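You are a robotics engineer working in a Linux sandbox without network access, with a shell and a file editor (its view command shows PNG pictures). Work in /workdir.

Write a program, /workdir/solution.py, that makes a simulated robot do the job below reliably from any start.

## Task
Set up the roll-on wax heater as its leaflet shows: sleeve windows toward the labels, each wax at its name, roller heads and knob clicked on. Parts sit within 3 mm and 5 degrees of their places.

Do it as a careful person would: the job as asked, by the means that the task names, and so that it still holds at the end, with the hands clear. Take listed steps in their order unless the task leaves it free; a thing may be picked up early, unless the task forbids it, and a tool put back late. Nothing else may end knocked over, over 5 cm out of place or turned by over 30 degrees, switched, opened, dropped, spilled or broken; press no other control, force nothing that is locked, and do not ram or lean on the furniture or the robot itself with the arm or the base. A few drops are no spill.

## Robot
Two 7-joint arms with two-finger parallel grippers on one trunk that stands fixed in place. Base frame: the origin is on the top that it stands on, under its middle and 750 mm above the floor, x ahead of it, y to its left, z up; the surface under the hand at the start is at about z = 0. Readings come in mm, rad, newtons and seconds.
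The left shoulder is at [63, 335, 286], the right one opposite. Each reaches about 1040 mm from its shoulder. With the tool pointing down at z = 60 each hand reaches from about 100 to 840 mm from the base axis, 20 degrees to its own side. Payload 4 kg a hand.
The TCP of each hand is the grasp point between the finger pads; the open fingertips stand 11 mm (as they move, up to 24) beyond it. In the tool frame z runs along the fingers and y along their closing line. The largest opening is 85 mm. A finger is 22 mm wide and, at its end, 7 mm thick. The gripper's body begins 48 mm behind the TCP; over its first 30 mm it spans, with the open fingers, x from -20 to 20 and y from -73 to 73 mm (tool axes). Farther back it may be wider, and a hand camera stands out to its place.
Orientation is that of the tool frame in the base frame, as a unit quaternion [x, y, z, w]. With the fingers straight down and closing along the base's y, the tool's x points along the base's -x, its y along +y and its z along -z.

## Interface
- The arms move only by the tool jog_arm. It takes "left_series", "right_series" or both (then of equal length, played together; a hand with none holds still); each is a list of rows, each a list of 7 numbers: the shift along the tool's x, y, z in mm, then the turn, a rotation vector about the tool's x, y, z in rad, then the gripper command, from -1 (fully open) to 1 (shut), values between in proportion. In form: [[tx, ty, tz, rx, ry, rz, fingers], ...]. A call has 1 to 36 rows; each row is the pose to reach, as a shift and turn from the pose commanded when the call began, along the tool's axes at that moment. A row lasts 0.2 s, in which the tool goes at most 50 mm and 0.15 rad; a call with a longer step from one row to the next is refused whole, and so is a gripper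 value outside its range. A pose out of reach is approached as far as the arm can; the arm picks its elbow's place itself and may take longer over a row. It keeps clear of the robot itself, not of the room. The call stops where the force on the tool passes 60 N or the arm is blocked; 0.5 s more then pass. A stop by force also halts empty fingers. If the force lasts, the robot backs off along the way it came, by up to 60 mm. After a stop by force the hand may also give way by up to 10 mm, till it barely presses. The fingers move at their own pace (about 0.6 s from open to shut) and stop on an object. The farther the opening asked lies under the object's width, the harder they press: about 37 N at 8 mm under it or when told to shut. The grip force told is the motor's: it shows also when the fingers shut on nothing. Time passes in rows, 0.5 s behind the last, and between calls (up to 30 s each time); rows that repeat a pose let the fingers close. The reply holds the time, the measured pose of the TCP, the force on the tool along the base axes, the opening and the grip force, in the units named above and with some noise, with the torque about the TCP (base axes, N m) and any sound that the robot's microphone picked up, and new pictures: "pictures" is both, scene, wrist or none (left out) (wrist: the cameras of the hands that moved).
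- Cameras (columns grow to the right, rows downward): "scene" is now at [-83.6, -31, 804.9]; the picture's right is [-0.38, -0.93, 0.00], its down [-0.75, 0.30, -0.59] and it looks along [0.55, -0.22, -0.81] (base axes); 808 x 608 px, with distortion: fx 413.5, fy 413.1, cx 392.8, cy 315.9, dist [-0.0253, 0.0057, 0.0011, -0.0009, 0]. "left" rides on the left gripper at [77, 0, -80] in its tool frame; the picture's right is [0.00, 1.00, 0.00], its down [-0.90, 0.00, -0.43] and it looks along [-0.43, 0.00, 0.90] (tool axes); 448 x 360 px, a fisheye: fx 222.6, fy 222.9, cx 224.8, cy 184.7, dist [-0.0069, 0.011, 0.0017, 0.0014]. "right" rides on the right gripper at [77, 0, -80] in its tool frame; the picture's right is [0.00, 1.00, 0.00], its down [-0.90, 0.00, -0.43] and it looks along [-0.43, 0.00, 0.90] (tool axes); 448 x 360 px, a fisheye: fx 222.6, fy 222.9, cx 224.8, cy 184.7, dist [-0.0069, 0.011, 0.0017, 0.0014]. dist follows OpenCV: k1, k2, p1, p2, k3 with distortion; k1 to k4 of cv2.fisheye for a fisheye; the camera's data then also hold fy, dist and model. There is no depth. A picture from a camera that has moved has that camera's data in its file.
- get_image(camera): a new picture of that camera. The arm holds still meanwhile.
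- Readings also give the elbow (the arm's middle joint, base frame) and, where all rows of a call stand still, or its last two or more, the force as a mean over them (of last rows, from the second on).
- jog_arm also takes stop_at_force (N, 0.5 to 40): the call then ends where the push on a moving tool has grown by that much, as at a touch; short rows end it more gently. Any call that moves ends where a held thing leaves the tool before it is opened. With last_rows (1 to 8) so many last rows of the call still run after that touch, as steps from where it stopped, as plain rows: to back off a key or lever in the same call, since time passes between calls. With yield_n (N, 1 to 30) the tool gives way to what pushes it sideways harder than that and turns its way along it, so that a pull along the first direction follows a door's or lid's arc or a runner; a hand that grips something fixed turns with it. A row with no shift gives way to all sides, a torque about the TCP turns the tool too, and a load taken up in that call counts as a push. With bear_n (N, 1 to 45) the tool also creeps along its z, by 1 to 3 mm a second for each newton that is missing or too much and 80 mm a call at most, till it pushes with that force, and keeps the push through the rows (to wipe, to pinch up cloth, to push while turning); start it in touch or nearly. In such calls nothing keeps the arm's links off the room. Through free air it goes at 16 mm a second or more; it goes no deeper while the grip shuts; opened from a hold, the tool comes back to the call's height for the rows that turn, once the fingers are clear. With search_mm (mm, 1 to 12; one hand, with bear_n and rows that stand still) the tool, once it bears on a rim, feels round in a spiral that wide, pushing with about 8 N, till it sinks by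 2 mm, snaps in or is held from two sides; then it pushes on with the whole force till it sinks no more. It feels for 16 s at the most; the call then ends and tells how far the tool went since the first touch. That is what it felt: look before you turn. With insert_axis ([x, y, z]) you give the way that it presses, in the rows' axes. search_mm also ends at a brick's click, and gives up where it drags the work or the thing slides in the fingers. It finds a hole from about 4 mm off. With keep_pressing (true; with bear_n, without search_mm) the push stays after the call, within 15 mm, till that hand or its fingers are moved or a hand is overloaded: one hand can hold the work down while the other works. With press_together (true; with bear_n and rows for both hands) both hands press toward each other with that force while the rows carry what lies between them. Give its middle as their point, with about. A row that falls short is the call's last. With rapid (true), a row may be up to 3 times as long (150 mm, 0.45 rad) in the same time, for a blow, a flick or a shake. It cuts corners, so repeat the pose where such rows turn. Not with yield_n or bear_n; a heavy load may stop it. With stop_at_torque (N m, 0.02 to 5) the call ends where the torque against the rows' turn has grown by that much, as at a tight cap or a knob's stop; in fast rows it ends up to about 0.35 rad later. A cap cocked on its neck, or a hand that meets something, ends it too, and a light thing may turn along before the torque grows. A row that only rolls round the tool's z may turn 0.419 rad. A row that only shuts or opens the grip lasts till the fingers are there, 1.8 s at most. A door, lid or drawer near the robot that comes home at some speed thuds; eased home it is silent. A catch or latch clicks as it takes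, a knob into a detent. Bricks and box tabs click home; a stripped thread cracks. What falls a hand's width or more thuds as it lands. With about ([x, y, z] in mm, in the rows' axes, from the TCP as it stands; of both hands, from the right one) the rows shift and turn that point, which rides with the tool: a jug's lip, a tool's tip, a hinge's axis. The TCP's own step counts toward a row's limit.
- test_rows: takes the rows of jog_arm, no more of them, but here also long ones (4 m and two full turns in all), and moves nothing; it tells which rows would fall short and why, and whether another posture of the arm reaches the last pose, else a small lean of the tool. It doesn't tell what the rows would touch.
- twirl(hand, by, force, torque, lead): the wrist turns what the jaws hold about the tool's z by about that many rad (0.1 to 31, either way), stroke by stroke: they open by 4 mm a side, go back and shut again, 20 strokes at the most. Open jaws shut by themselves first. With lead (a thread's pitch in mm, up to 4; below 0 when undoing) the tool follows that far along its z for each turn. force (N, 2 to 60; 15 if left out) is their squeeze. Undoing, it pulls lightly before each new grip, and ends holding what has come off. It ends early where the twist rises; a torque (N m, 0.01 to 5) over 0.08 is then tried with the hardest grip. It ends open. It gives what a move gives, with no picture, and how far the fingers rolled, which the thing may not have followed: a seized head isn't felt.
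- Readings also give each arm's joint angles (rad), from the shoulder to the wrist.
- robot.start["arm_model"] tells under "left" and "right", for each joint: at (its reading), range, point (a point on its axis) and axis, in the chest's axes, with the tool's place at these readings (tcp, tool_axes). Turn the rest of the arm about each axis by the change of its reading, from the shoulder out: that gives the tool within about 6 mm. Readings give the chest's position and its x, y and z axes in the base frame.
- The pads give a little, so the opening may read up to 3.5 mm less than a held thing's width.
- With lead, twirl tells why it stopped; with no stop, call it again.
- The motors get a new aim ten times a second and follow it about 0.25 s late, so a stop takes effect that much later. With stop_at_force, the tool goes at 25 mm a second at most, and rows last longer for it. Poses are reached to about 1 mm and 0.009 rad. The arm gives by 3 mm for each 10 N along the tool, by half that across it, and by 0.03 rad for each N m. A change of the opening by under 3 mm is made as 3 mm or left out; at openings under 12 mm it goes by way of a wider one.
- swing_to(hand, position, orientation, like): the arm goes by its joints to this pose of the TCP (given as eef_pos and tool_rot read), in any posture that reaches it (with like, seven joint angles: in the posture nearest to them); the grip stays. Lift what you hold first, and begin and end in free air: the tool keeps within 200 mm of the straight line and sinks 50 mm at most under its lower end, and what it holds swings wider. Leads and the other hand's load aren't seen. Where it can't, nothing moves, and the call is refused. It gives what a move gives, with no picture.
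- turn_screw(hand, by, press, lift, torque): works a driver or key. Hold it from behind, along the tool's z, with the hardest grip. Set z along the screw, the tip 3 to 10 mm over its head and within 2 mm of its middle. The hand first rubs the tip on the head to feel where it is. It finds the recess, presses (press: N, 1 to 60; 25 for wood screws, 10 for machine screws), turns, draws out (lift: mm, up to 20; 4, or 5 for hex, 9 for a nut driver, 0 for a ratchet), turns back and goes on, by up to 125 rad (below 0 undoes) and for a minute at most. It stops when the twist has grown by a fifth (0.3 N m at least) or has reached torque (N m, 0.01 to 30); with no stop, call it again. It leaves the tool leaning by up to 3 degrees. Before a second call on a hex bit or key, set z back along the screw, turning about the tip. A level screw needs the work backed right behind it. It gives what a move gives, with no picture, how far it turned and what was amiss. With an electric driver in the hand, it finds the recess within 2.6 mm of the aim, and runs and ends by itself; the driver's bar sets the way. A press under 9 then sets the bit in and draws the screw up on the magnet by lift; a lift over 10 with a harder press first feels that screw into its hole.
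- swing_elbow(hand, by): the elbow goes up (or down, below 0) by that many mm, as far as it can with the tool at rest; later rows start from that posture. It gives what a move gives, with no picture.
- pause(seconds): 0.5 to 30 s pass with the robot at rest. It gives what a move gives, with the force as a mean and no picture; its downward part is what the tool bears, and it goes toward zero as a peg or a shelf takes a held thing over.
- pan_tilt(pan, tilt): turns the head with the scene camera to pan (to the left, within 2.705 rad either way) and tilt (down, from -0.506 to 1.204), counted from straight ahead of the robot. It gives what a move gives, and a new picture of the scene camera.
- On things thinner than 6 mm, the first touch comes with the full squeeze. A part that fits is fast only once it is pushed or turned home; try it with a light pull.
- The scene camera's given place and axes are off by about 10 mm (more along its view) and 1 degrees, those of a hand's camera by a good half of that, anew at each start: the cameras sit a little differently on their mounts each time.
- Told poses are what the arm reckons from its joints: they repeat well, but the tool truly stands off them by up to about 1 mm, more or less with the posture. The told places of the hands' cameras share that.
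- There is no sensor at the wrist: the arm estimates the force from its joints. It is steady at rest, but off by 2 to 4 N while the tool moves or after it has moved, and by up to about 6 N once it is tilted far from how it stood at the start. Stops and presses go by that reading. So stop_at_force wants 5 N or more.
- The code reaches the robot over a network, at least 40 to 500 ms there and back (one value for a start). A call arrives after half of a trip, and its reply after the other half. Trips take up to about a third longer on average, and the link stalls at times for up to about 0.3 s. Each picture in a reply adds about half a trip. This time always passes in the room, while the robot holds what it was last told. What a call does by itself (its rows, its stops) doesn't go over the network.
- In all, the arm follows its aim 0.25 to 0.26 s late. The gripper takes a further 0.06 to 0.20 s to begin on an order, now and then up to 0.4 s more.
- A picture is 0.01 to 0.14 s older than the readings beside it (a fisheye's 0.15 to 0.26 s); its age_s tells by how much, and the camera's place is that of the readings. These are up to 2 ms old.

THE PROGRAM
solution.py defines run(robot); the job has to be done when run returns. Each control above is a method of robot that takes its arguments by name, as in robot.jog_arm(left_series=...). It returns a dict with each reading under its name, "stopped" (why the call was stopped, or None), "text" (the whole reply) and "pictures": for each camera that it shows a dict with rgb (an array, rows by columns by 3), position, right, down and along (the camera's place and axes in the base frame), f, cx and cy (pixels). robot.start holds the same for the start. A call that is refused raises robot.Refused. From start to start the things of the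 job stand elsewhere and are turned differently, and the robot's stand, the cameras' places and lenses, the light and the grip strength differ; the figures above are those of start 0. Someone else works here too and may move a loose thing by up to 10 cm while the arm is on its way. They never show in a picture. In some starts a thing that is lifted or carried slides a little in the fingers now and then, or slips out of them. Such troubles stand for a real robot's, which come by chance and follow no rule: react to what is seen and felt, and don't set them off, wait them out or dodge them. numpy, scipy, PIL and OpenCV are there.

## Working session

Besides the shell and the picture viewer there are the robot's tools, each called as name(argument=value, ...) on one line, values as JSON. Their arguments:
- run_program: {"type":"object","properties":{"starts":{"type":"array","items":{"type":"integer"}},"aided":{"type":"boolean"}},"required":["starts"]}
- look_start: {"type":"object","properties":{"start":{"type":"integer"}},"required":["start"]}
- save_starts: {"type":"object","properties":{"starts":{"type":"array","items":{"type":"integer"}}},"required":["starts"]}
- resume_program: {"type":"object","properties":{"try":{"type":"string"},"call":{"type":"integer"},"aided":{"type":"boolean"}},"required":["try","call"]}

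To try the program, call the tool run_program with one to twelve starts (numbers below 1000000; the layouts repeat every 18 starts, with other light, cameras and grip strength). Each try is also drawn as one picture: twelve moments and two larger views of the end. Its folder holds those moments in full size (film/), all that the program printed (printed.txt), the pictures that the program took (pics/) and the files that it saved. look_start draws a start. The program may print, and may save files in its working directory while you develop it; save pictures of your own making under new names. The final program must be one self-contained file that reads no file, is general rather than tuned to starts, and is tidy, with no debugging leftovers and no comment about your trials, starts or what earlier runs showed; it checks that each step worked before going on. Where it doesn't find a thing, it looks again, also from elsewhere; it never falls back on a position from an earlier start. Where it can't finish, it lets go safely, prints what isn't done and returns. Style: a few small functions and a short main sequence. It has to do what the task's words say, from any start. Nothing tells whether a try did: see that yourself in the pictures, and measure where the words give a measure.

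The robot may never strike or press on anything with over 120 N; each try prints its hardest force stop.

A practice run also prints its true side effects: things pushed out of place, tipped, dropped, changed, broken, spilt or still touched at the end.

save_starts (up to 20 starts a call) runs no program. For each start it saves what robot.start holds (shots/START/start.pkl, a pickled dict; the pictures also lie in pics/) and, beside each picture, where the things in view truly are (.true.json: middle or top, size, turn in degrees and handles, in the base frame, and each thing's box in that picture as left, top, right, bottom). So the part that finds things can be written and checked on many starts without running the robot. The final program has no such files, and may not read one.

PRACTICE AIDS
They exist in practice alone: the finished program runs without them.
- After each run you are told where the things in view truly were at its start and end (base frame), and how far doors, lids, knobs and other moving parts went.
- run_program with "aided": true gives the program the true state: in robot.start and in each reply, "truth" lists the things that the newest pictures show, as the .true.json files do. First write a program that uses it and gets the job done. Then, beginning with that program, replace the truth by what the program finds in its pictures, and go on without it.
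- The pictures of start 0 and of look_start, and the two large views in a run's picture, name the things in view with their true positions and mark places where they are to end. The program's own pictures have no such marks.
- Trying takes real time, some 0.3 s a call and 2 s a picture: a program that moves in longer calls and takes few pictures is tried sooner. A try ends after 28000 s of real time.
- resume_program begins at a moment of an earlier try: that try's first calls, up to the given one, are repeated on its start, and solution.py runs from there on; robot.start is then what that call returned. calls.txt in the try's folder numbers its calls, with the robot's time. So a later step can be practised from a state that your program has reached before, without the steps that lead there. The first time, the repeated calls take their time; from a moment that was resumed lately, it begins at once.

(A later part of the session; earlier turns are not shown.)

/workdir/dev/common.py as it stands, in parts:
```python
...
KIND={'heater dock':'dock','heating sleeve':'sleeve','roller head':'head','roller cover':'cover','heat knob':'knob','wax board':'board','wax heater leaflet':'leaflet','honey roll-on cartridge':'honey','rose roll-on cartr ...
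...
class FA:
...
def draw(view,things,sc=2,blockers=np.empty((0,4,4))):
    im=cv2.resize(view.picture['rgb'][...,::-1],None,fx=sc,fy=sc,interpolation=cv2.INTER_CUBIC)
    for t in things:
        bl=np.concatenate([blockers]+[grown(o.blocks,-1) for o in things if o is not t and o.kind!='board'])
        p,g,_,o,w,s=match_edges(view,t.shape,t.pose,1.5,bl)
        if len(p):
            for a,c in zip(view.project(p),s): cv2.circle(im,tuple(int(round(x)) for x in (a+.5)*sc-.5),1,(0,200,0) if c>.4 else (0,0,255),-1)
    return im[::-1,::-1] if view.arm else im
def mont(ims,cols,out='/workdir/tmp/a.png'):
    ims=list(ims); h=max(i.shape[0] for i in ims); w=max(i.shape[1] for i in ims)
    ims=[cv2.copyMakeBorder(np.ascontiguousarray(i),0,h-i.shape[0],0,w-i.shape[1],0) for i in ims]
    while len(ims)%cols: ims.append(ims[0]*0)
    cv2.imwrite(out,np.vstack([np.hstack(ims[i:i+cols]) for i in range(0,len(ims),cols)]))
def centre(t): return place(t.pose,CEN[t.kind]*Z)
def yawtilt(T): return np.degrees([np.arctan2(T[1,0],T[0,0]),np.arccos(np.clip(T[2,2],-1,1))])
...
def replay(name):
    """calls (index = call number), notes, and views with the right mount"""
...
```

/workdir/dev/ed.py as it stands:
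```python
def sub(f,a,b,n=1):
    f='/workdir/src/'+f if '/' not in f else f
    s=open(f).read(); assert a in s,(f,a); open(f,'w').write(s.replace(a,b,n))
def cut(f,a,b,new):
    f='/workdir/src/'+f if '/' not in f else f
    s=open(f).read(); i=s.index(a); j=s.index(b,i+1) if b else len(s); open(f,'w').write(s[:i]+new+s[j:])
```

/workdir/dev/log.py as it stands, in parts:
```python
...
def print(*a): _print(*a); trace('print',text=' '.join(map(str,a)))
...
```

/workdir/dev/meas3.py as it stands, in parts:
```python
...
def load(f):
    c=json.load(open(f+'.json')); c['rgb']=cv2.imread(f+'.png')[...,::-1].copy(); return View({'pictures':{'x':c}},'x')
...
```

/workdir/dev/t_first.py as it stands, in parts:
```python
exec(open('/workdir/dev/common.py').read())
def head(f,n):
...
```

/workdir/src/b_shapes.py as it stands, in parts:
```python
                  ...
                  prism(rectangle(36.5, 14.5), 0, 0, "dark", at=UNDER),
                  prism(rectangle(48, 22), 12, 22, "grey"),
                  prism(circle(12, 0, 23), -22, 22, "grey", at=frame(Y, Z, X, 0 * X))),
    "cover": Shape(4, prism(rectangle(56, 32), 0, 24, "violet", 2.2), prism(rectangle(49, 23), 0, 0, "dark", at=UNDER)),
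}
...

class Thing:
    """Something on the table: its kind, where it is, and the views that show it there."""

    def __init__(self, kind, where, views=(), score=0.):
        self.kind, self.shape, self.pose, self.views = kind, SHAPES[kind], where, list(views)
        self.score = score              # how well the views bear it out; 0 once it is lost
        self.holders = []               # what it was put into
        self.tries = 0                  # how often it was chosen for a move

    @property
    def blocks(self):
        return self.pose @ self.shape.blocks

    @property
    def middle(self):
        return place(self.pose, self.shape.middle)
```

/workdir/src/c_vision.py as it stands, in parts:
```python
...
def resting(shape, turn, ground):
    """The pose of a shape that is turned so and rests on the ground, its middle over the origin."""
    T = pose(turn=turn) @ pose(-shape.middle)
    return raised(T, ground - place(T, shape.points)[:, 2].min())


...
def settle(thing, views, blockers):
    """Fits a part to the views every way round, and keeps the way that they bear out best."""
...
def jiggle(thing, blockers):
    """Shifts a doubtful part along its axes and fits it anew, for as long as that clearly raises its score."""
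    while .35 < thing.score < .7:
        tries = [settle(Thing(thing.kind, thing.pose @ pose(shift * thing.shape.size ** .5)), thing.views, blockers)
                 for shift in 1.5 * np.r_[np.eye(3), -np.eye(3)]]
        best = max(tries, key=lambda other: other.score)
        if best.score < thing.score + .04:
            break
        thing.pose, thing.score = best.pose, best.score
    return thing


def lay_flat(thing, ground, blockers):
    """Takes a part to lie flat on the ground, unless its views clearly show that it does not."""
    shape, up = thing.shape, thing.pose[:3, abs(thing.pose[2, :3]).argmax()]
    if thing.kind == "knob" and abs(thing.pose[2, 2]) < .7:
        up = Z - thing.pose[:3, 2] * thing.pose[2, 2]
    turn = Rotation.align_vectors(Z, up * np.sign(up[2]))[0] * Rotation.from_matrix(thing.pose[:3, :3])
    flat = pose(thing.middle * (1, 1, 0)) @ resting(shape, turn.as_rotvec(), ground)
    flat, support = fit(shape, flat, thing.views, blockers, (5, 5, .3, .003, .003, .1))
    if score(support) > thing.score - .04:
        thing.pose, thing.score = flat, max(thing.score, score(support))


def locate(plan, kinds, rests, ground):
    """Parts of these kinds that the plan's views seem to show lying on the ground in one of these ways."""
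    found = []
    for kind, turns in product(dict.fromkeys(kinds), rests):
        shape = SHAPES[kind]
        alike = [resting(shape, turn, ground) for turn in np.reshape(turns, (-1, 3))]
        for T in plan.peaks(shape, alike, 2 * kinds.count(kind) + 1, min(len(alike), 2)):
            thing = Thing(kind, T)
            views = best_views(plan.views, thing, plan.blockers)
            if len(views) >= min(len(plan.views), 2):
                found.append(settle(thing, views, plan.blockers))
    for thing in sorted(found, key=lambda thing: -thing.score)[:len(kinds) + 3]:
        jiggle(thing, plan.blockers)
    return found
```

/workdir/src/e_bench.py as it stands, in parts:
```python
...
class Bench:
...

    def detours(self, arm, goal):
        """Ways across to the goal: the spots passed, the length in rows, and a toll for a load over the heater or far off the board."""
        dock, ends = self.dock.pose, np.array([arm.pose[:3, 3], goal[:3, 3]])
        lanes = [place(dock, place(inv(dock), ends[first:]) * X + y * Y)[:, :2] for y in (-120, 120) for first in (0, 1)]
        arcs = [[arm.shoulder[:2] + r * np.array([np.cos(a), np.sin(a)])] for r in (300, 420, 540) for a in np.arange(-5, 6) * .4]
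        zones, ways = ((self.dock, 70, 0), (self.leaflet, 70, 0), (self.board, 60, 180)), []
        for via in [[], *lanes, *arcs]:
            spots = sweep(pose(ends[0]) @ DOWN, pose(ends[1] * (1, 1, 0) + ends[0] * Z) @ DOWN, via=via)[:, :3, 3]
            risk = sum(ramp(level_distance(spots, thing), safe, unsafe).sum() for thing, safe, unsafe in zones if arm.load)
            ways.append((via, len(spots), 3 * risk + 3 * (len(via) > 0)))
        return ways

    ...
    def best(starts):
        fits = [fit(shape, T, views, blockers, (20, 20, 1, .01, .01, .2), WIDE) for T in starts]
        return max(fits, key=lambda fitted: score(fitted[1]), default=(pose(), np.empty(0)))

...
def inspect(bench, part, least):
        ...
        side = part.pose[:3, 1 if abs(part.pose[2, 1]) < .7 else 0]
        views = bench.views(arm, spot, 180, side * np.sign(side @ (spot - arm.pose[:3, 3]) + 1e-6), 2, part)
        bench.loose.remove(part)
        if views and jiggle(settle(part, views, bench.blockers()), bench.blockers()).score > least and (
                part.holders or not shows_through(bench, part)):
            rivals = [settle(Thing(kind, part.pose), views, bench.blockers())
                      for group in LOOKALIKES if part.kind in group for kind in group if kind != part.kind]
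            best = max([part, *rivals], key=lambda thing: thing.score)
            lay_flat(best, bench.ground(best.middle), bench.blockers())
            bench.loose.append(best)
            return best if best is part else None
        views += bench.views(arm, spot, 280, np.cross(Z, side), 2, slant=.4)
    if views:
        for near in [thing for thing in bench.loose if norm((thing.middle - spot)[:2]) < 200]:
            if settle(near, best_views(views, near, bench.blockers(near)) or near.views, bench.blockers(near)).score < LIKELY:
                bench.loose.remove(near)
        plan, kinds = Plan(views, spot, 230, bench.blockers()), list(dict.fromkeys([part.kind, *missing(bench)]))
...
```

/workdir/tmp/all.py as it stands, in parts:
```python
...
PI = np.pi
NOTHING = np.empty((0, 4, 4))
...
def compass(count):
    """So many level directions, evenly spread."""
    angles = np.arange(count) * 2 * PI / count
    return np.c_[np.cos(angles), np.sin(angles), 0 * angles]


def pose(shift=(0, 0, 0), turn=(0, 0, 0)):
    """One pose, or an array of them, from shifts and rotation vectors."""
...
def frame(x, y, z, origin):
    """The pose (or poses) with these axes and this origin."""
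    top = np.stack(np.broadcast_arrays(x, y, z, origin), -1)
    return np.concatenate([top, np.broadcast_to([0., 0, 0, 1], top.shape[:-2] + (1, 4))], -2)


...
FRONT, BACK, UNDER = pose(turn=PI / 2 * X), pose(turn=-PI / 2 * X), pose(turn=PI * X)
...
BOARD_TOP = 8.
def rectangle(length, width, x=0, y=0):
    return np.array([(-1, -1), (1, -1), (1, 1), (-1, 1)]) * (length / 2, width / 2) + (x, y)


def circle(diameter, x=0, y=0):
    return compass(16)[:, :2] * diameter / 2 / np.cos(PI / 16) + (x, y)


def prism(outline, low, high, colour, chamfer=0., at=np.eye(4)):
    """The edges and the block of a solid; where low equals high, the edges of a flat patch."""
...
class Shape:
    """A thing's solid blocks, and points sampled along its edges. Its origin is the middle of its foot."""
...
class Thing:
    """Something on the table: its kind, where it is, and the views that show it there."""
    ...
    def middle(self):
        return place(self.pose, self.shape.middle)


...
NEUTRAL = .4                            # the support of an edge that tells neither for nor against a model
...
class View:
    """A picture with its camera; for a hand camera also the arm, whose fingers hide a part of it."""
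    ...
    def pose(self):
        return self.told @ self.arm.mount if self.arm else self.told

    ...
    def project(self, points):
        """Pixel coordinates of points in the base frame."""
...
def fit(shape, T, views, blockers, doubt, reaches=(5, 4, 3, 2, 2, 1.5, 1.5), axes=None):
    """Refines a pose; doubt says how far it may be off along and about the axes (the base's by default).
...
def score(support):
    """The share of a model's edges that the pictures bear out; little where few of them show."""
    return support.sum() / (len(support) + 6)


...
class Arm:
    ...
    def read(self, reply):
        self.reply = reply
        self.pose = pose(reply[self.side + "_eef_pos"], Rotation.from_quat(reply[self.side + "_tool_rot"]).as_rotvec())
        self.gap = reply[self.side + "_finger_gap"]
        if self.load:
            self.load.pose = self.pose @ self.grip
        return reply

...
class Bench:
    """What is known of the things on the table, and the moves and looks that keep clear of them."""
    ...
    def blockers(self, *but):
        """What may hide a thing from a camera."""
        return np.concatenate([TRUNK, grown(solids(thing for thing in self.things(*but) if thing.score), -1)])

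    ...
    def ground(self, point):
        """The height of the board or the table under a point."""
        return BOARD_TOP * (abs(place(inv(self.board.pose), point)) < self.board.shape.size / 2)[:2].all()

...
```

```bash
cd /workdir && python3 dev/notes.py 021_start71 280 410 | cut -c1-250 | head -50; echo; python3 dev/notes.py 021_start77 500 720 inspect,move,down,print,in,touch | cut -c1-230 | head -70
```

```text
281 dock n=313 score=0.66 off=[0.4 0.6 0.0 | -0.0 0.0 -0.0]
281 check score=0.66 off=[1.2 -0.4 0.2 | 0.5 0.1 -0.0]
287 inspect kind=head found=0.65 [ 619.5 -469.7    8.2] y135 t0
287 move name=rose roller head side=right cost=3.62 seats=True skew=0 grip=[-0.   0.  25.7] y180 t180 end=[ 489.7 -260.8  136.3] y135 t0 part=[ 619.5 -469.7    8.2] y135 t0
289 pick n=124 score=0.65 off=[0.2 -0.0 0.0 | -0.0 -0.1 -0.0]
292 shut gap=31.90 off=[0.4 0.6 0.2 | 0.1 0.0 -0.0]
295 load n=107 kept=0.64 slid=0.65 off=[-0.3 0.2 -0.0 | 0.0 0.1 -0.0]
295 holder n=37 first=0.65 score=0.65 off=[-0.5 0.0 0.0 | -0.0 -0.0 0.0]
298 load n=108 kept=0.63 slid=0.63 off=[-0.3 -0.2 -0.1 | -0.0 0.1 -0.0]
298 holder n=23 first=0.52 score=0.52 off=[-0.4 0.1 0.0 | -0.0 -0.0 -0.1]
301 touch over=6.37 off=[0.5 -0.9 -6.4 | -0.1 0.2 -0.0]
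302 press force=26 z=161.80 clicked=True
304 load n=105 kept=0.60 slid=0.62 off=[-0.2 -0.4 -0.1 | -0.1 -0.1 -0.1]
304 in over=-0.07 clicked=True
309 dock n=351 score=0.70 off=[0.2 -0.2 -0.0 | -0.0 0.0 -0.1]
309 check score=0.67 off=[-0.5 -0.1 0.1 | -0.8 1.1 0.1]
314 inspect kind=head found=0.59 [ 671.  -418.2   22.2] y136 t151
314 move name=aloe roller head side=right cost=13.32 seats=False skew=0 grip=[ -0.  -12.9  -6.9] y-90 t45 end=[ 611.4 -530.6   24.1] y165 t90 part=[ 671.  -418.2   22.2] y136 t151
317 pick n=121 score=0.36 off=[0.3 0.1 -0.1 | -0.2 0.7 1.2]
320 shut gap=56.10 off=[-0.5 -0.1 -0.5 | 0.1 0.1 0.0]
324 load n=75 kept=0.37 slid=0.52 off=[-4.2 0.0 3.6 | 0.0 3.8 -0.0]
327 down touched=True off=[-0.9 0.2 0.9 | -0.1 0.2 0.1]
339 inspect kind=head found=None
344 inspect kind=head found=0.73 [ 611.9 -528.2   28. ] y166 t120
344 move name=aloe roller head side=right cost=11.12 seats=False skew=0 grip=[ 0.  15.4  1.9] y-90 t75 end=[ 614.  -532.1   24.1] y-45 t89 part=[ 611.9 -528.2   28. ] y166 t120
346 pick n=102 score=0.80 off=[0.4 0.2 0.2 | 0.2 -0.2 0.2]
349 shut gap=56.10 off=[-0.8 0.2 -0.4 | -0.0 0.3 0.1]
353 load n=80 kept=0.67 slid=0.70 off=[0.7 -0.0 0.3 | 0.0 0.6 -0.0]
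356 down touched=True off=[-0.8 0.0 -0.4 | 0.1 0.0 0.1]
370 inspect kind=head found=None
375 inspect kind=head found=0.74 [ 606.9 -539.    28.7] y135 t120
375 move name=aloe roller head side=right cost=10.71 seats=False skew=0 grip=[ -0.  -15.4   1.9] y90 t75 end=[ 614.  -532.1   24.1] y135 t89 part=[ 606.9 -539.    28.7] y135 t120
377 pick n=102 score=0.74 off=[0.2 -0.1 0.1 | -0.2 -0.1 -0.2]
380 shut gap=56.10 off=[-0.0 -0.3 0.0 | 0.1 0.0 0.2]
383 load n=79 kept=0.61 slid=0.73 off=[-1.1 0.0 -0.7 | 0.1 2.9 -0.1]
386 down touched=True off=[-0.4 0.3 -1.3 | -0.1 -0.1 0.0]
399 inspect kind=head found=None
404 inspect kind=head found=0.75 [ 607.3 -539.1   28.7] y134 t120
404 move name=aloe roller head side=right cost=11.13 seats=False skew=0 grip=[ -0.  -15.4   1.9] y90 t75 end=[ 614.  -532.1   24.1] y135 t89 part=[ 607.3 -539.1   28.7] y134 t120
406 pick n=102 score=0.74 off=[0.2 -0.1 0.3 | -0.2 -0.1 -0.1]
409 shut gap=56.10 off=[0.3 0.8 -0.2 | 0.1 0.1 -0.3]

508 inspect kind=head found=0.64 [ 635.6 -334.     7.7] y143 t22
508 move name=aloe roller head side=right cost=4.91 seats=True skew=0 grip=[ 0.   0.  26.3] y90 t180 end=[ 477.9 -251.   135.9] y-45 t0 part=[ 635.6 -334.     7.7] y143 t22
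553 print text=aloe roller head: the aloe roller head does not go in
560 down touched=True off=[5.1 -0.0 -8.7 | 0.1 -0.1 0.3]
577 inspect kind=head found=None
581 inspect kind=head found=0.76 [ 615.3 -410.9   27.8] y15 t119
581 move name=aloe roller head side=right cost=11.07 seats=False skew=0 grip=[ -0.  -15.4   1.9] y90 t75 end=[ 540.5 -461.6   24. ] y165 t90 part=[ 615.3 -410.9   27.8] y15 t119
593 down touched=True off=[-0.5 -0.6 -0.9 | -0.1 0.0 0.2]
606 inspect kind=head found=None
610 inspect kind=head found=0.74 [ 536.9 -472.9   27.8] y165 t119
610 move name=aloe roller head side=right cost=10.79 seats=False skew=0 grip=[ -0.  -15.4   1.9] y-90 t75 end=[ 597.  -518.2   23.9] y165 t90 part=[ 536.9 -472.9   27.8] y165 t119
622 down touched=True off=[-0.9 -0.7 2.4 | 0.3 0.2 -0.1]
628 inspect kind=head found=0.73 [ 594.8 -528.2   28.5] y165 t120
628 move name=aloe roller head side=right cost=10.80 seats=False skew=0 grip=[ -0.  -15.4   1.9] y-90 t75 end=[ 597.  -518.2   23.9] y165 t90 part=[ 594.8 -528.2   28.5] y165 t120
639 down touched=True off=[-0.5 -0.2 1.0 | 0.3 0.1 -0.2]
651 inspect kind=head found=None
656 inspect kind=head found=0.77 [ 595.2 -527.6   27.5] y165 t120
656 move name=aloe roller head side=right cost=11.12 seats=False skew=0 grip=[ -0. -16.   6.] y90 t90 end=[ 684.7 -435.    22.8] y135 t89 part=[ 595.2 -527.6   27.5] y165 t120
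668 down touched=True off=[0.5 0.1 -2.1 | 0.0 -0.0 0.0]
681 inspect kind=head found=None
687 inspect kind=head found=0.74 [ 678.  -441.9   27.3] y134 t120
687 move name=aloe roller head side=right cost=11.50 seats=False skew=0 grip=[ -0.  -15.4   1.9] y90 t75 end=[ 593.9 -529.8   24. ] y-15 t90 part=[ 678.  -441.9   27.3] y134 t120
699 down touched=True off=[-0.4 -0.9 -0.1 | 0.4 -0.1 0.3]
712 inspect kind=head found=None
717 inspect kind=head found=0.74 [ 596.9 -521.2   27.9] y165 t119
717 move name=aloe roller head side=right cost=10.95 seats=False skew=0 grip=[ 0.  15.4  1.9] y-90 t75 end=[ 607.8 -422.8   23.3] y-15 t90 part=[ 596.9 -521.2   27.9] y165 t119
```

```bash
cd /workdir && cat > dev/t_head.py <<'EOF'
exec(open('/workdir/dev/common.py').read())
ims=[]
for run,call in (('021_start71',314),('021_start77',508)):
    calls,N,V,arms=replay(run)
    d=[d for t,d in N if t=='inspect' and d['call']==call][0]
    vs=[V[i] for i in sorted(V) if i<=call][-2:]
    T=d['found'][1]; th=Thing('head',T)
    tr=min((t for t in vs[-1].truth if 'head' in t['name']),key=lambda t:norm(np.array(t['centre'])-th.middle)); print(tr)
    U=pose((*tr['centre'][:2],8),np.radians(tr['yaw'])*Z)
    U,s=fit(th.shape,U,vs,NOTHING,(5,5,.3,.003,.003,.1)); print('flat',score(s),len(s),'found',d['found'][0])
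    for v in vs:
        c=v.project(th.middle[None])[0]
        for things in ([],[th],[Thing('head',U)]):
            im=draw(v,things,4)[::-1,::-1]
            x,y=(c*4).astype(int); ims.append(np.ascontiguousarray(im[max(y-170,0):y+170,max(x-200,0):x+200][::-1,::-1]))
mont(ims,3)
EOF
python3 dev/t_head.py
```

```text
{'name': 'roller head', 'centre': [669.0, -421.0, 23.0], 'size': [56.0, 32.0, 29.0], 'yaw': -45.0, 'tilt': 0, 'foot_top_z': [8.0, 37.0]}
flat 0.6289574491534321 250 found 0.5896432814201912
{'name': 'roller head', 'centre': [632.0, -338.0, 23.0], 'size': [56.0, 32.0, 29.0], 'yaw': 144.0, 'tilt': 0, 'foot_top_z': [8.0, 37.0]}
flat 0.6731251530796041 250 found 0.6440472946649086
```

View /workdir/tmp/a.png

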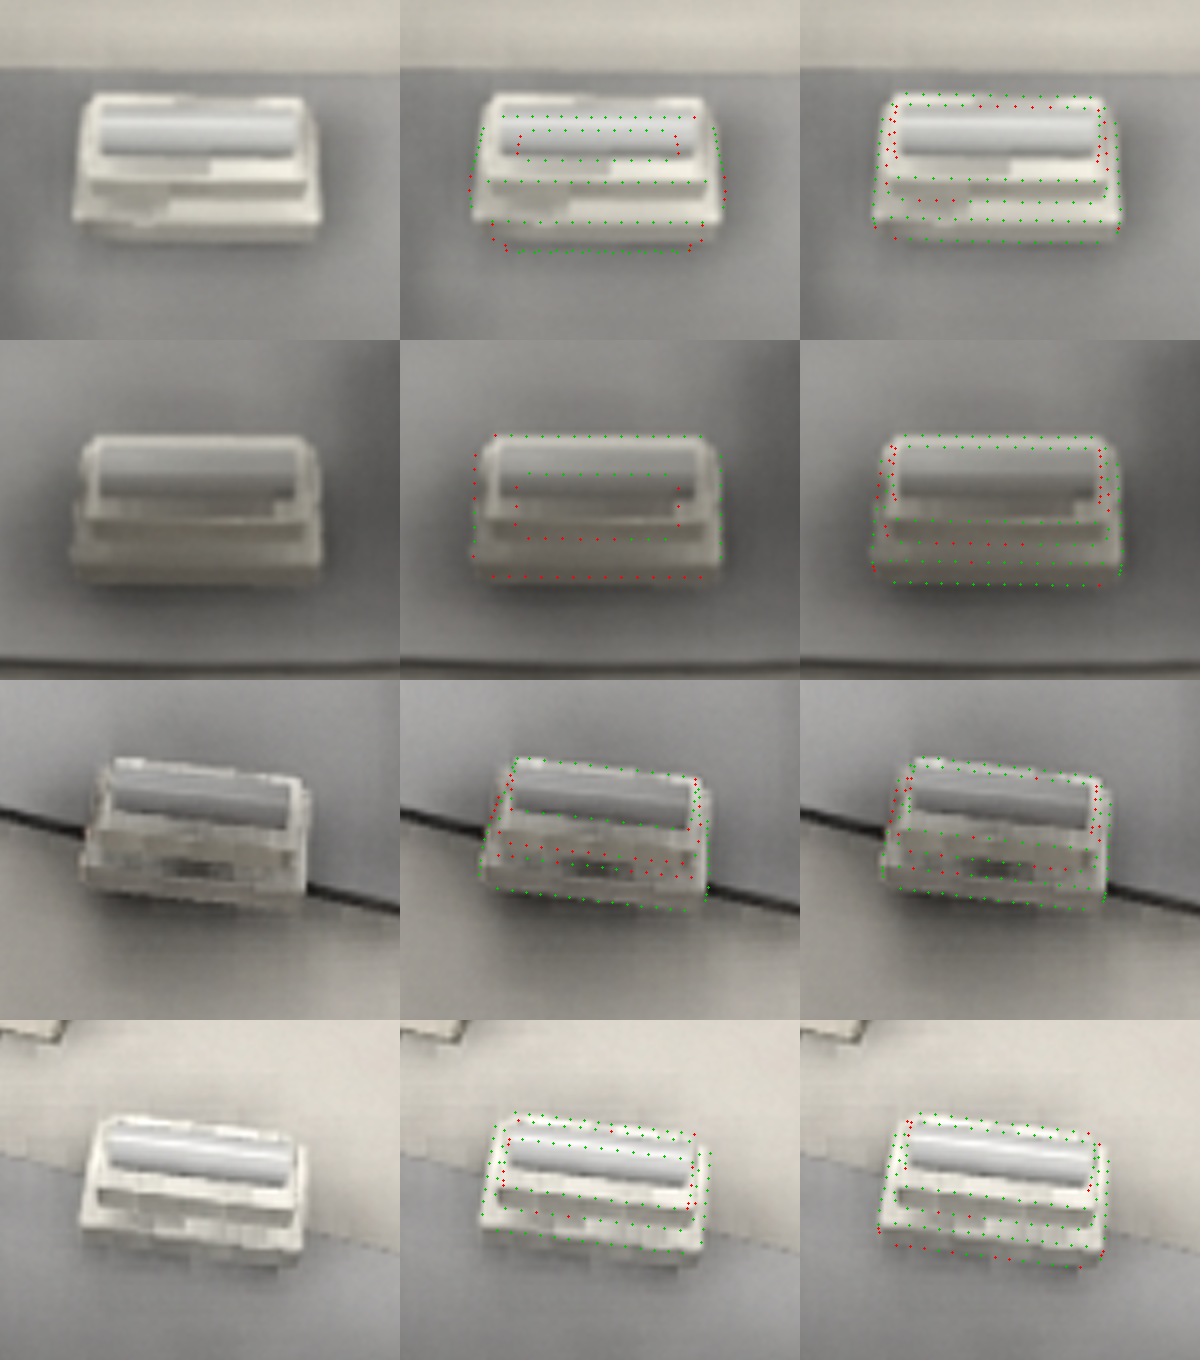

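```bash
cd /workdir && cp -r src tmp/src_021 && cat dev/ed.py && cat > dev/t_tilts.py <<'EOF'
import pickle,glob,collections
C=collections.Counter()
for f in sorted(glob.glob('/workdir/runs/0[12][0-9]_*/log.pkl')):
    seen=set()
    with open(f,'rb') as h:
        while True:
            try: n,a,r=pickle.load(h)
            except Exception: break
            if n!='note' and isinstance(r,dict):
                for t in r.get('truth') or []:
                    if 'tilt' in t and t['centre'][2]<70 and any(k in t['name'] for k in('head','cover','knob')): seen.add((t['name'],round(t['tilt']/2)*2,tuple(t['foot_top_z'])[1]//2*2 if t['tilt']>45 else 0))
    C.update(seen)
for k in sorted(C):
    if k[1]>4: print(k,C[k],end='; ')
EOF
python3 dev/t_tilts.py; python3 dev/notes.py 021_start71 0 100 stock | grep head;  python3 dev/notes.py 021_start77 0 100 stock | grep head
```

```text
def sub(f,a,b,n=1):
    f='/workdir/src/'+f if '/' not in f else f
    s=open(f).read(); assert a in s,(f,a); open(f,'w').write(s.replace(a,b,n))
def cut(f,a,b,new):
    f='/workdir/src/'+f if '/' not in f else f
    s=open(f).read(); i=s.index(a); j=s.index(b,i+1) if b else len(s); open(f,'w').write(s[:i]+new+s[j:])
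('heat knob', 6, 0) 1; ('heat knob', 8, 0) 1; ('heat knob', 16, 0) 1; ('heat knob', 18, 0) 1; ('heat knob', 20, 0) 1; ('heat knob', 24, 0) 2; ('heat knob', 30, 0) 1; ('heat knob', 32, 0) 4; ('heat knob', 36, 0) 1; ('heat knob', 48, 62.0) 1; ('heat knob', 90, 40.0) 1; ('roller cover', 6, 0) 1; ('roller cover', 8, 0) 3; ('roller cover', 10, 0) 1; ('roller cover', 12, 0) 15; ('roller cover', 14, 0) 4; ('roller cover', 16, 0) 3; ('roller cover', 24, 0) 1; ('roller cover', 84, 64.0) 1; ('roller cover', 88, 86.0) 1; ('roller cover', 90, 40.0) 1; ('roller cover', 90, 48.0) 1; ('roller cover', 90, 64.0) 2; ('roller cover', 90, 84.0) 1; ('roller cover', 90, 86.0) 1; ('roller cover', 90, 88.0) 1; ('roller cover', 92, 42.0) 1; ('roller cover', 92, 72.0) 1; ('roller cover', 96, 44.0) 1; ('roller cover', 96, 48.0) 1; ('roller cover', 96, 86.0) 1; ('roller cover', 176, 34.0) 1; ('roller cover', 176, 42.0) 1; ('roller cover', 176, 78.0) 1; ('roller cover', 180, 32.0) 2; ('roller cover', 180, 56.0) 2; ('roller cover', 180, 58.0) 1; ('roller cover', 180, 78.0) 1; ('roller head', 12, 0) 4; ('roller head', 14, 0) 6; ('roller head', 16, 0) 6; ('roller head', 18, 0) 2; ('roller head', 60, 50.0) 1; ('roller head', 60, 60.0) 1; ('roller head', 64, 50.0) 1; ('roller head', 64, 84.0) 1; ('roller head', 86, 42.0) 1; ('roller head', 86, 48.0) 1; ('roller head', 86, 86.0) 1; ('roller head', 88, 40.0) 2; ('roller head', 88, 42.0) 2; ('roller head', 88, 46.0) 2; ('roller head', 88, 48.0) 2; ('roller head', 88, 52.0) 1; ('roller head', 88, 84.0) 2; ('roller head', 88, 86.0) 2; ('roller head', 90, 40.0) 2; ('roller head', 90, 48.0) 2; ('roller head', 90, 50.0) 1; ('roller head', 90, 84.0) 2; ('roller head', 90, 86.0) 2; ('roller head', 92, 40.0) 2; ('roller head', 92, 42.0) 1; ('roller head', 92, 48.0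) 1; ('roller head', 92, 52.0) 2; ('roller head', 92, 82.0) 1; ('roller head', 92, 84.0) 1; ('roller head', 92, 86.0) 1; ('roller head', 94, 80.0) 1; ('roller head', 120, 42.0) 2; ('roller head', 120, 66.0) 2; ('roller head', 122, 42.0) 2; ('roller head', 124, 42.0) 1; ('roller head', 144, 58.0) 1;    head 0.69 [ 531. -489.    9.] yaw 37 tilt 6
   head 0.67 [ 619. -469.    9.] yaw 135 tilt 2
   head 0.60 [ 666. -422.   11.] yaw 134 tilt 23
   head 0.70 [ 599. -400.    8.] yaw 38 tilt 2
   head 0.68 [ 476. -475.    6.] yaw 153 tilt 6
   head 0.63 [ 632. -335.    9.] yaw 141 tilt 16
   head 0.45 [ 619. -360.   20.] yaw 143 tilt 101
```

```bash
cd /workdir && cat > dev/mk_insp.py <<'EOF'
exec(open('/workdir/dev/common.py').read())
import os
out=[]
for run in sorted(os.path.basename(p) for p in glob.glob('/workdir/runs/0[12][0-9]_*') if os.path.basename(p)[:3] in ('017','018','021')):
    calls,N,V,arms=replay(run)
    st=[d for t,d in N if t=='stock'][0]; big=[(k,T) for k,s,T in st['things'] if k in('dock','board','leaflet')]
    for t,d in N:
        if t=='inspect' and d['found']:
            vs=[V[i] for i in sorted(V) if i<=d['call']][-2:]
            if not all(v.arm for v in vs): continue
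            th=Thing(d['kind'],d['found'][1]); trs=[x for v in vs for x in v.truth if KIND.get(x['name'])==d['kind']]
            if not trs: continue
            tr=min(trs,key=lambda x:norm(np.array(x['centre'])-centre(th)))
            out.append(dict(run=run,call=d['call'],kind=d['kind'],pose=th.pose,score=d['found'][0],truth=tr,big=big,mount=st['mount'],views=[({**v.picture,'rgb':cv2.imencode('.png',v.picture['rgb'])[1]},v.tool,v.gap) for v in vs]))
pickle.dump(out,open('/workdir/tmp/insp.pkl','wb')); print(len(out))
EOF
time python3 dev/mk_insp.py
cat > dev/insp.py <<'EOF'
exec(open('/workdir/dev/common.py').read())
def cases(*kinds):
    for c in pickle.load(open('/workdir/tmp/insp.pkl','rb')):
        if kinds and c['kind'] not in kinds: continue
        a=FA(); a.mount=c['mount']; vs=[]
        for pic,tool,gap in c['views']:
            a.pose,a.gap=tool,gap; vs.append(View({**pic,'rgb':cv2.imdecode(pic['rgb'],1)},a))
        c['views']=vs; b=Bench.__new__(Bench); b.loose=[]; b.seated=[]
        for k,T in c['big']: setattr(b,k,Thing(k,T,score=1.))
        c['bench']=b
        yield c
def err(th,tr): return norm(centre(th)-tr['centre']),abs(yawtilt(th.pose)[1]-tr['tilt'])
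EOF
cat > dev/t_insp0.py <<'EOF'
exec(open('/workdir/dev/insp.py').read())
import collections
S=collections.defaultdict(list)
for c in cases():
    th=Thing(c['kind'],c['pose']); e=err(th,c['truth']); S[c['kind']].append((*e,c['score']))
    if e[0]>2.5 or e[1]>4: print(c['run'],c['call'],c['kind'],'%.2f'%c['score'],np.round(e,1),'true tilt',c['truth']['tilt'])
for k,v in S.items(): print(k,len(v),np.percentile(v,[5,50,95],axis=0).T.ravel())
EOF
python3 dev/t_insp0.py
```

```text
624
017_start42 469 head 0.53 [59.1 53. ] true tilt 143
017_start42 540 head 0.48 [ 6.3 88.7] true tilt 1
017_start42 645 head 0.56 [ 6.9 97. ] true tilt 1
017_start42 742 head 0.51 [111.4  27.1] true tilt 143
017_start42 856 head 0.56 [75.3 53. ] true tilt 143
017_start42 937 head 0.54 [ 7.2 96.6] true tilt 1
017_start42 1024 head 0.49 [23.3 86.3] true tilt 0
017_start42 1385 head 0.54 [ 7.7 97.3] true tilt 1
017_start42 1435 head 0.55 [ 7.1 97.6] true tilt 1
017_start42 1667 head 0.51 [ 8.9 97.3] true tilt 1
017_start43 465 head 0.58 [4.9 3.2] true tilt 0
018_start64 365 head 0.60 [2.  4.7] true tilt 11
018_start65 376 cover 0.62 [1.  4.3] true tilt 17
021_start71 314 head 0.59 [ 13.9 150.6] true tilt 0
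021_start77 508 head 0.64 [ 1.9 22. ] true tilt 0
knob 46 [0.51 0.78 1.39 0.   0.   1.51 0.67 0.8  0.84]
sleeve 136 [0.24 0.62 1.35 0.01 0.03 0.34 0.66 0.75 0.8 ]
honey 48 [0.19 0.52 1.08 0.01 0.04 0.1  0.72 0.76 0.85]
rose 48 [0.28 0.62 1.24 0.   0.04 0.09 0.69 0.77 0.81]
aloe 84 [0.22 0.69 1.25 0.   0.03 0.11 0.71 0.8  0.85]
head 145 [ 0.4   0.83  7.15  0.    0.02 79.66  0.55  0.67  0.76]
cover 117 [0.19 0.57 1.34 0.   0.   0.35 0.63 0.7  0.77]
real	0m39.745s
user	0m37.510s
sys	0m1.624s
```

```bash
cd /workdir && cat > dev/t_headm.py <<'EOF'
exec(open('/workdir/dev/insp.py').read())
C=[c for c in cases('head') if err(Thing('head',c['pose']),c['truth'])[0]<2.5 and err(Thing('head',c['pose']),c['truth'])[1]<4]
up=[c for c in C if c['truth']['tilt']<3][::3]; ly=[c for c in C if c['truth']['tilt']>100][::3]; print(len(up),len(ly))
def mk(c1=1.8,L=48,W=22,H=22,c2=0,d=12,rl=22,z=23,seam=0,ends=True):
    roller=prism(circle(d,0,z),-rl,rl,"grey",at=frame(Y,Z,X,0*X))
    if not ends: roller=([e for e in roller[0] if abs(e[0][0]-e[1][0])>1],roller[1])
    P=[prism(rectangle(56,32),0,12,"grey",c1),prism(rectangle(36.5,14.5),0,0,"dark",at=UNDER),prism(rectangle(L,W),12,H,"grey",c2),roller]
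    if seam: P.append(prism(rectangle(2*rl,seam),H+.1,H+.1,"grey"))
    return Shape(4,*P)
def ev(**k):
    sh=mk(**k); o=[]
    for G in (up,ly):
        r=[fit(sh,c['pose'],c['views'],NOTHING,(2,2,.3,.003,.003,.05),(2,1.5,1.5))[1] for c in G]
        o+=[np.mean([score(s) for s in r]),np.mean([np.sum(s-NEUTRAL) for s in r])]
    print(k,np.round(o,3),flush=True)
np.set_printoptions(precision=3)
for k in eval(sys.argv[1]): ev(**k)
EOF
python3 dev/t_headm.py "[{},dict(c2=1),dict(c2=1.5),dict(seam=12),dict(seam=11),dict(ends=False),dict(c1=1),dict(c1=2.5),dict(L=49),dict(L=50),dict(W=23),dict(W=24),dict(W=21),dict(H=21),dict(H=23),dict(d=13),dict(d=14,z=22),dict(rl=21),dict(rl=23)]"
```

```text
33 10
{} [  0.653  67.376   0.751 101.407]
{'c2': 1} [  0.648  66.191   0.747 100.309]
{'c2': 1.5} [ 0.63  61.678  0.734 97.169]
{'seam': 12} [  0.654  82.002   0.751 101.407]
{'seam': 11} [  0.657  81.748   0.751 101.407]
{'ends': False} [  0.69   68.777   0.776 102.864]
{'c1': 1} [ 0.641 64.669  0.736 97.179]
{'c1': 2.5} [ 0.644 65.099  0.689 83.879]
{'L': 49} [ 0.647 66.02   0.744 99.562]
{'L': 50} [ 0.643 65.007  0.732 96.061]
{'W': 23} [  0.621  59.204   0.748 100.17 ]
{'W': 24} [ 0.56  44.153  0.737 96.976]
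{'W': 21} [  0.645  65.392   0.749 101.013]
{'H': 21} [ 0.661 75.309  0.73  96.32 ]
{'H': 23} [ 0.635 61.929  0.728 93.474]
{'d': 13} [ 0.642 64.575  0.742 99.177]
{'d': 14, 'z': 22} [  0.65   65.739   0.752 101.647]
{'rl': 21} [  0.667  70.502   0.754 101.411]
{'rl': 23} [ 0.651 66.925  0.735 98.619]
```

```bash
cd /workdir && python3 dev/t_headm.py "[dict(seam=11.5,rl=21),dict(seam=11.5,rl=21,ends=False),dict(seam=11.5,rl=20.5,ends=False),dict(seam=11.5,rl=21.5,ends=False),dict(seam=11.5,rl=21,H=21.5,ends=False),dict(seam=11.5,rl=21,H=21.5,W=21.5,ends=False),dict(seam=11.5,rl=21,H=21,W=22,ends=False),dict(seam=13,rl=21,H=21.5,d=14,z=22,ends=False),dict(seam=12.5,rl=21,H=21.5,d=13,z=22.5,ends=False),dict(seam=11.5,rl=21,H=21.5),dict(seam=11.5,rl=21,H=21.5,L=47)]"
```

```text
33 10
{'seam': 11.5, 'rl': 21} [  0.668  83.728   0.754 101.411]
{'seam': 11.5, 'rl': 21, 'ends': False} [  0.688  81.611   0.777 102.456]
{'seam': 11.5, 'rl': 20.5, 'ends': False} [  0.684  80.413   0.777 102.523]
{'seam': 11.5, 'rl': 21.5, 'ends': False} [  0.69   82.131   0.777 102.4  ]
{'seam': 11.5, 'rl': 21, 'H': 21.5, 'ends': False} [  0.697  90.065   0.774 101.47 ]
{'seam': 11.5, 'rl': 21, 'H': 21.5, 'W': 21.5, 'ends': False} [  0.696  89.986   0.771 100.571]
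{'seam': 11.5, 'rl': 21, 'H': 21, 'W': 22, 'ends': False} [ 0.691 88.507  0.762 98.161]
{'seam': 13, 'rl': 21, 'H': 21.5, 'd': 14, 'z': 22, 'ends': False} [  0.655  72.885   0.774 101.344]
{'seam': 12.5, 'rl': 21, 'H': 21.5, 'd': 13, 'z': 22.5, 'ends': False} [  0.671  78.13    0.774 101.496]
{'seam': 11.5, 'rl': 21, 'H': 21.5} [  0.678  92.345   0.75  100.305]
{'seam': 11.5, 'rl': 21, 'H': 21.5, 'L': 47} [ 0.674 89.495  0.748 98.96 ]
```

```bash
cd /workdir && cat > tmp/e.py <<'EOF'
exec(open('/workdir/dev/ed.py').read())
cut('b_shapes.py','                  prism(rectangle(48, 22), 12, 22, "grey"),','    "cover": Shape','''                  prism(rectangle(48, 22), 12, 21.5, "grey"), prism(rectangle(42, 11.5), 21.6, 21.6, "grey"),
                  prism(circle(12, 0, 23), -21, 21, "grey", at=frame(Y, Z, X, 0 * X))),
''')
sub('b_shapes.py','''

class Thing:''','''

def steady_turns(kind):
    """The ways in which a part lies still, upright first; a head on its side keels over onto its shoulder."""
    sides = [X, -X, Y, -Y]
    return [0 * X, *(2.09 * side for side in sides)] if kind == "head" else [0 * X, *(PI / 2 * side for side in sides), PI * X]


class Thing:''')
cut('c_vision.py','def lay_flat(','def locate(','''def lay_flat(thing, ground, blockers):
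    """Takes a part to lie on the ground in one of its steady ways, unless its views clearly show that it does not."""
    shape, fits = thing.shape, []
    for way, rest in product(thing.pose @ pose(turn=[0 * X, PI * X]), pose(turn=steady_turns(thing.kind))):
        up = way[:3, :3] @ rest[2, :3]
        if up[2] > -.2:
            turn = Rotation.align_vectors(Z, up)[0] * Rotation.from_matrix(way[:3, :3])
            starts = pose(thing.middle * (1, 1, 0) + np.r_[[0 * X], 5 * compass(4)]) @ resting(shape, turn.as_rotvec(), ground)
            fits += [fit(shape, T, thing.views, blockers, (5, 5, .3, .003, .003, .1)) for T in starts]
    flat = max(fits, key=merit)
    free = max((fit(shape, T, thing.views, blockers, (8, 8, 6, .2, .2, .2), (3, 2, 1.5, 1.5)) for T in (thing.pose, flat[0])), key=merit)
    thing.pose, support = flat if score(flat[1]) > score(free[1]) - .04 else free
    thing.score = max(thing.score, score(support))


''')
EOF
python3 tmp/e.py && cat > dev/t_insp1.py <<'EOF'
exec(open('/workdir/dev/insp.py').read())
import collections
S=collections.defaultdict(list); rng=np.random.default_rng(int(sys.argv[2])); mode=sys.argv[1]
for c in cases(*sys.argv[3:]):
    if c['run']=='017_start42' and c['call']>440: continue
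    th=Thing(c['kind'],c['pose']); b=c['bench']; bl=b.blockers(); m=th.shape.middle
    if mode=='p': th.pose=pose(rng.uniform(-5,5,3))@th.pose@pose(m,rng.uniform(-1,1)*(X*1.6 if c['kind'] in('head','cover') else .3*X))@pose(-m)
    t0=time.time()
    jiggle(settle(th,c['views'],bl),bl); s0=th.score; lay_flat(th,b.ground(th.middle),bl)
    e=err(th,c['truth']); S[c['kind']].append((*e,th.score,time.time()-t0))
    if e[0]>2.5 or e[1]>4: print(c['run'],c['call'],c['kind'],'%.2f %.2f'%(s0,th.score),np.round(e,1),'true tilt',c['truth']['tilt'])
for k,v in S.items(): print(k,len(v),np.percentile(v,[5,50,95],axis=0).T.ravel())
EOF
export OMP_NUM_THREADS=1; (timeout 560 python3 dev/t_insp1.py n 0 head > tmp/o1 2>&1 & timeout 560 python3 dev/t_insp1.py p 0 head > tmp/o2 2>&1; wait); cat tmp/o1; echo; cat tmp/o2
```

```text
021_start77 508 head 0.65 0.65 [ 1.8 22. ] true tilt 0
head 135 [0.26 0.66 1.34 0.   0.01 0.26 0.64 0.71 0.77 0.77 0.88 1.29]

018_start59 441 head 0.63 0.63 [ 14.2 158.2] true tilt 14
018_start61 365 head 0.49 0.58 [ 3.5 15.3] true tilt 17
021_start70 351 head 0.56 0.56 [4.7 0. ] true tilt 0
021_start72 355 head 0.54 0.54 [ 1.8 52. ] true tilt 0
021_start77 480 head 0.55 0.56 [ 5.4 14. ] true tilt 14
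head 135 [0.26 0.68 1.7  0.   0.01 0.32 0.6  0.7  0.77 0.81 1.36 1.86]
```

```bash
cd /workdir && cat > tmp/e.py <<'EOF'
exec(open('/workdir/dev/ed.py').read())
cut('c_vision.py','def lay_flat(','def locate(','''def lay_flat(thing, blockers):
    """Takes a part to lie on the table or the board in one of its steady ways, unless its views clearly deny that."""
    shape, starts = thing.shape, []
    for way, rest in product(thing.pose @ pose(turn=[0 * X, PI * X]), pose(turn=steady_turns(thing.kind))):
        up = way[:3, :3] @ rest[2, :3]
        if up[2] > -.2:
            turn = Rotation.align_vectors(Z, up)[0] * Rotation.from_matrix(way[:3, :3])
            starts += [pose(thing.middle * (1, 1, 0) + shift) @ resting(shape, turn.as_rotvec(), ground)
                       for shift in (0 * X, *5 * compass(4)) for ground in (0, BOARD_TOP)]
    flat = sorted((fit(shape, T, thing.views, blockers, (5, 5, .3, .003, .003, .1)) for T in starts), key=merit)[-6:]
    free = max((fit(shape, T, thing.views, blockers, (8, 8, 6, .2, .2, .2)) for T in (thing.pose, *dict_keys)), key=merit)
    thing.pose, support = flat[-1] if score(flat[-1][1]) > score(free[1]) - .04 else free
    thing.score = max(thing.score, score(support))


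'''.replace('*dict_keys','*(T for T, _ in flat)'))
sub('e_bench.py','lay_flat(best, bench.ground(best.middle), bench.blockers())','lay_flat(best, bench.blockers())')
EOF
python3 tmp/e.py; grep -n "ground(" src/*.py; sed -i 's/lay_flat(th,b.ground(th.middle),bl)/lay_flat(th,bl)/' dev/t_insp1.py
export OMP_NUM_THREADS=1; (timeout 560 python3 dev/t_insp1.py p 1 head > tmp/o1 2>&1 & timeout 560 python3 dev/t_insp1.py p 0 head > tmp/o2 2>&1; wait); cat tmp/o1; echo; cat tmp/o2
```

```text
src/e_bench.py:50:    def ground(self, point):
017_start38 325 head 0.58 0.58 [4.5 0. ] true tilt 0
017_start43 406 head 0.59 0.59 [ 17.2 124.7] true tilt 0
017_start43 436 head 0.50 0.61 [ 3.3 14.9] true tilt 17
017_start44 383 head 0.56 0.62 [ 19.1 126.8] true tilt 0
018_start56 304 head 0.56 0.56 [9.9 0. ] true tilt 0
018_start64 365 head 0.61 0.61 [4.6 7.3] true tilt 11
018_start68 364 head 0.55 0.55 [4.5 0. ] true tilt 0
021_start70 351 head 0.57 0.57 [4.6 0. ] true tilt 0
021_start76 245 head 0.60 0.60 [6.3 0.6] true tilt 0
021_start77 480 head 0.54 0.57 [ 5.3 14. ] true tilt 14
021_start79 350 head 0.53 0.59 [2.2 8. ] true tilt 17
021_start81 321 head 0.59 0.59 [4.8 0. ] true tilt 0
021_start81 349 head 0.54 0.54 [5.6 0. ] true tilt 0
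head 135 [0.26 0.68 4.68 0.   0.01 1.17 0.59 0.7  0.77 1.46 2.01 2.64]

018_start61 365 head 0.49 0.60 [1.8 5.3] true tilt 17
021_start70 351 head 0.56 0.56 [4.7 0. ] true tilt 0
021_start72 355 head 0.54 0.54 [ 1.9 52. ] true tilt 0
head 135 [0.26 0.67 1.44 0.   0.01 0.3  0.61 0.7  0.77 1.38 1.94 2.7 ]
```

```bash
cd /workdir && cat > tmp/e.py <<'EOF'
exec(open('/workdir/dev/ed.py').read())
cut('e_bench.py','    def ground(self, point):','    def detours(','')
sub('c_vision.py','''        tries = [settle(Thing(thing.kind, thing.pose @ pose(shift * thing.shape.size ** .5)), thing.views, blockers)
                 for shift in 1.5 * np.r_[np.eye(3), -np.eye(3)]]''','''        tries = [settle(Thing(thing.kind, thing.pose @ pose(by * axis * thing.shape.size ** .5)), thing.views, blockers)
                 for axis, by in product((X, Y, Z), (1.5, -1.5, .7, -.7))]''')
sub('c_vision.py','''            starts += [pose(thing.middle * (1, 1, 0) + shift) @ resting(shape, turn.as_rotvec(), ground)
                       for shift in (0 * X, *5 * compass(4)) for ground in (0, BOARD_TOP)]''','''            shifts = [0 * X, *(by * axis for axis in turn.as_matrix().T if abs(axis[2]) < .7 for by in (-5, 5))]
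            starts += [pose((thing.middle + shift) * (1, 1, 0)) @ resting(shape, turn.as_rotvec(), ground)
                       for shift, ground in product(shifts, (0, BOARD_TOP))]''')
EOF
python3 tmp/e.py
export OMP_NUM_THREADS=1; (timeout 570 python3 dev/t_insp1.py p 1 head > tmp/o1 2>&1 & timeout 570 python3 dev/t_insp1.py p 0 cover knob > tmp/o2 2>&1; wait); cat tmp/o1; echo; cat tmp/o2
```

```text
017_start43 406 head 0.59 0.59 [9.7 0. ] true tilt 0
017_start43 436 head 0.50 0.62 [ 3.4 15.2] true tilt 17
017_start44 383 head 0.62 0.62 [6.6 1.5] true tilt 0
018_start56 304 head 0.56 0.56 [10.  0.] true tilt 0
021_start76 245 head 0.60 0.60 [6.4 0. ] true tilt 0
021_start77 480 head 0.60 0.60 [ 5.3 14. ] true tilt 14
021_start81 321 head 0.60 0.60 [4.4 0. ] true tilt 0
head 135 [0.27 0.66 2.52 0.   0.01 0.31 0.61 0.7  0.77 1.57 2.68 3.59]

018_start65 376 cover 0.63 0.63 [1.1 5.2] true tilt 17
knob 46 [0.52 0.78 1.37 0.   0.   1.53 0.67 0.8  0.84 1.41 1.65 1.84]
cover 117 [0.18 0.59 1.38 0.   0.   0.5  0.62 0.7  0.77 1.68 2.21 2.78]
```

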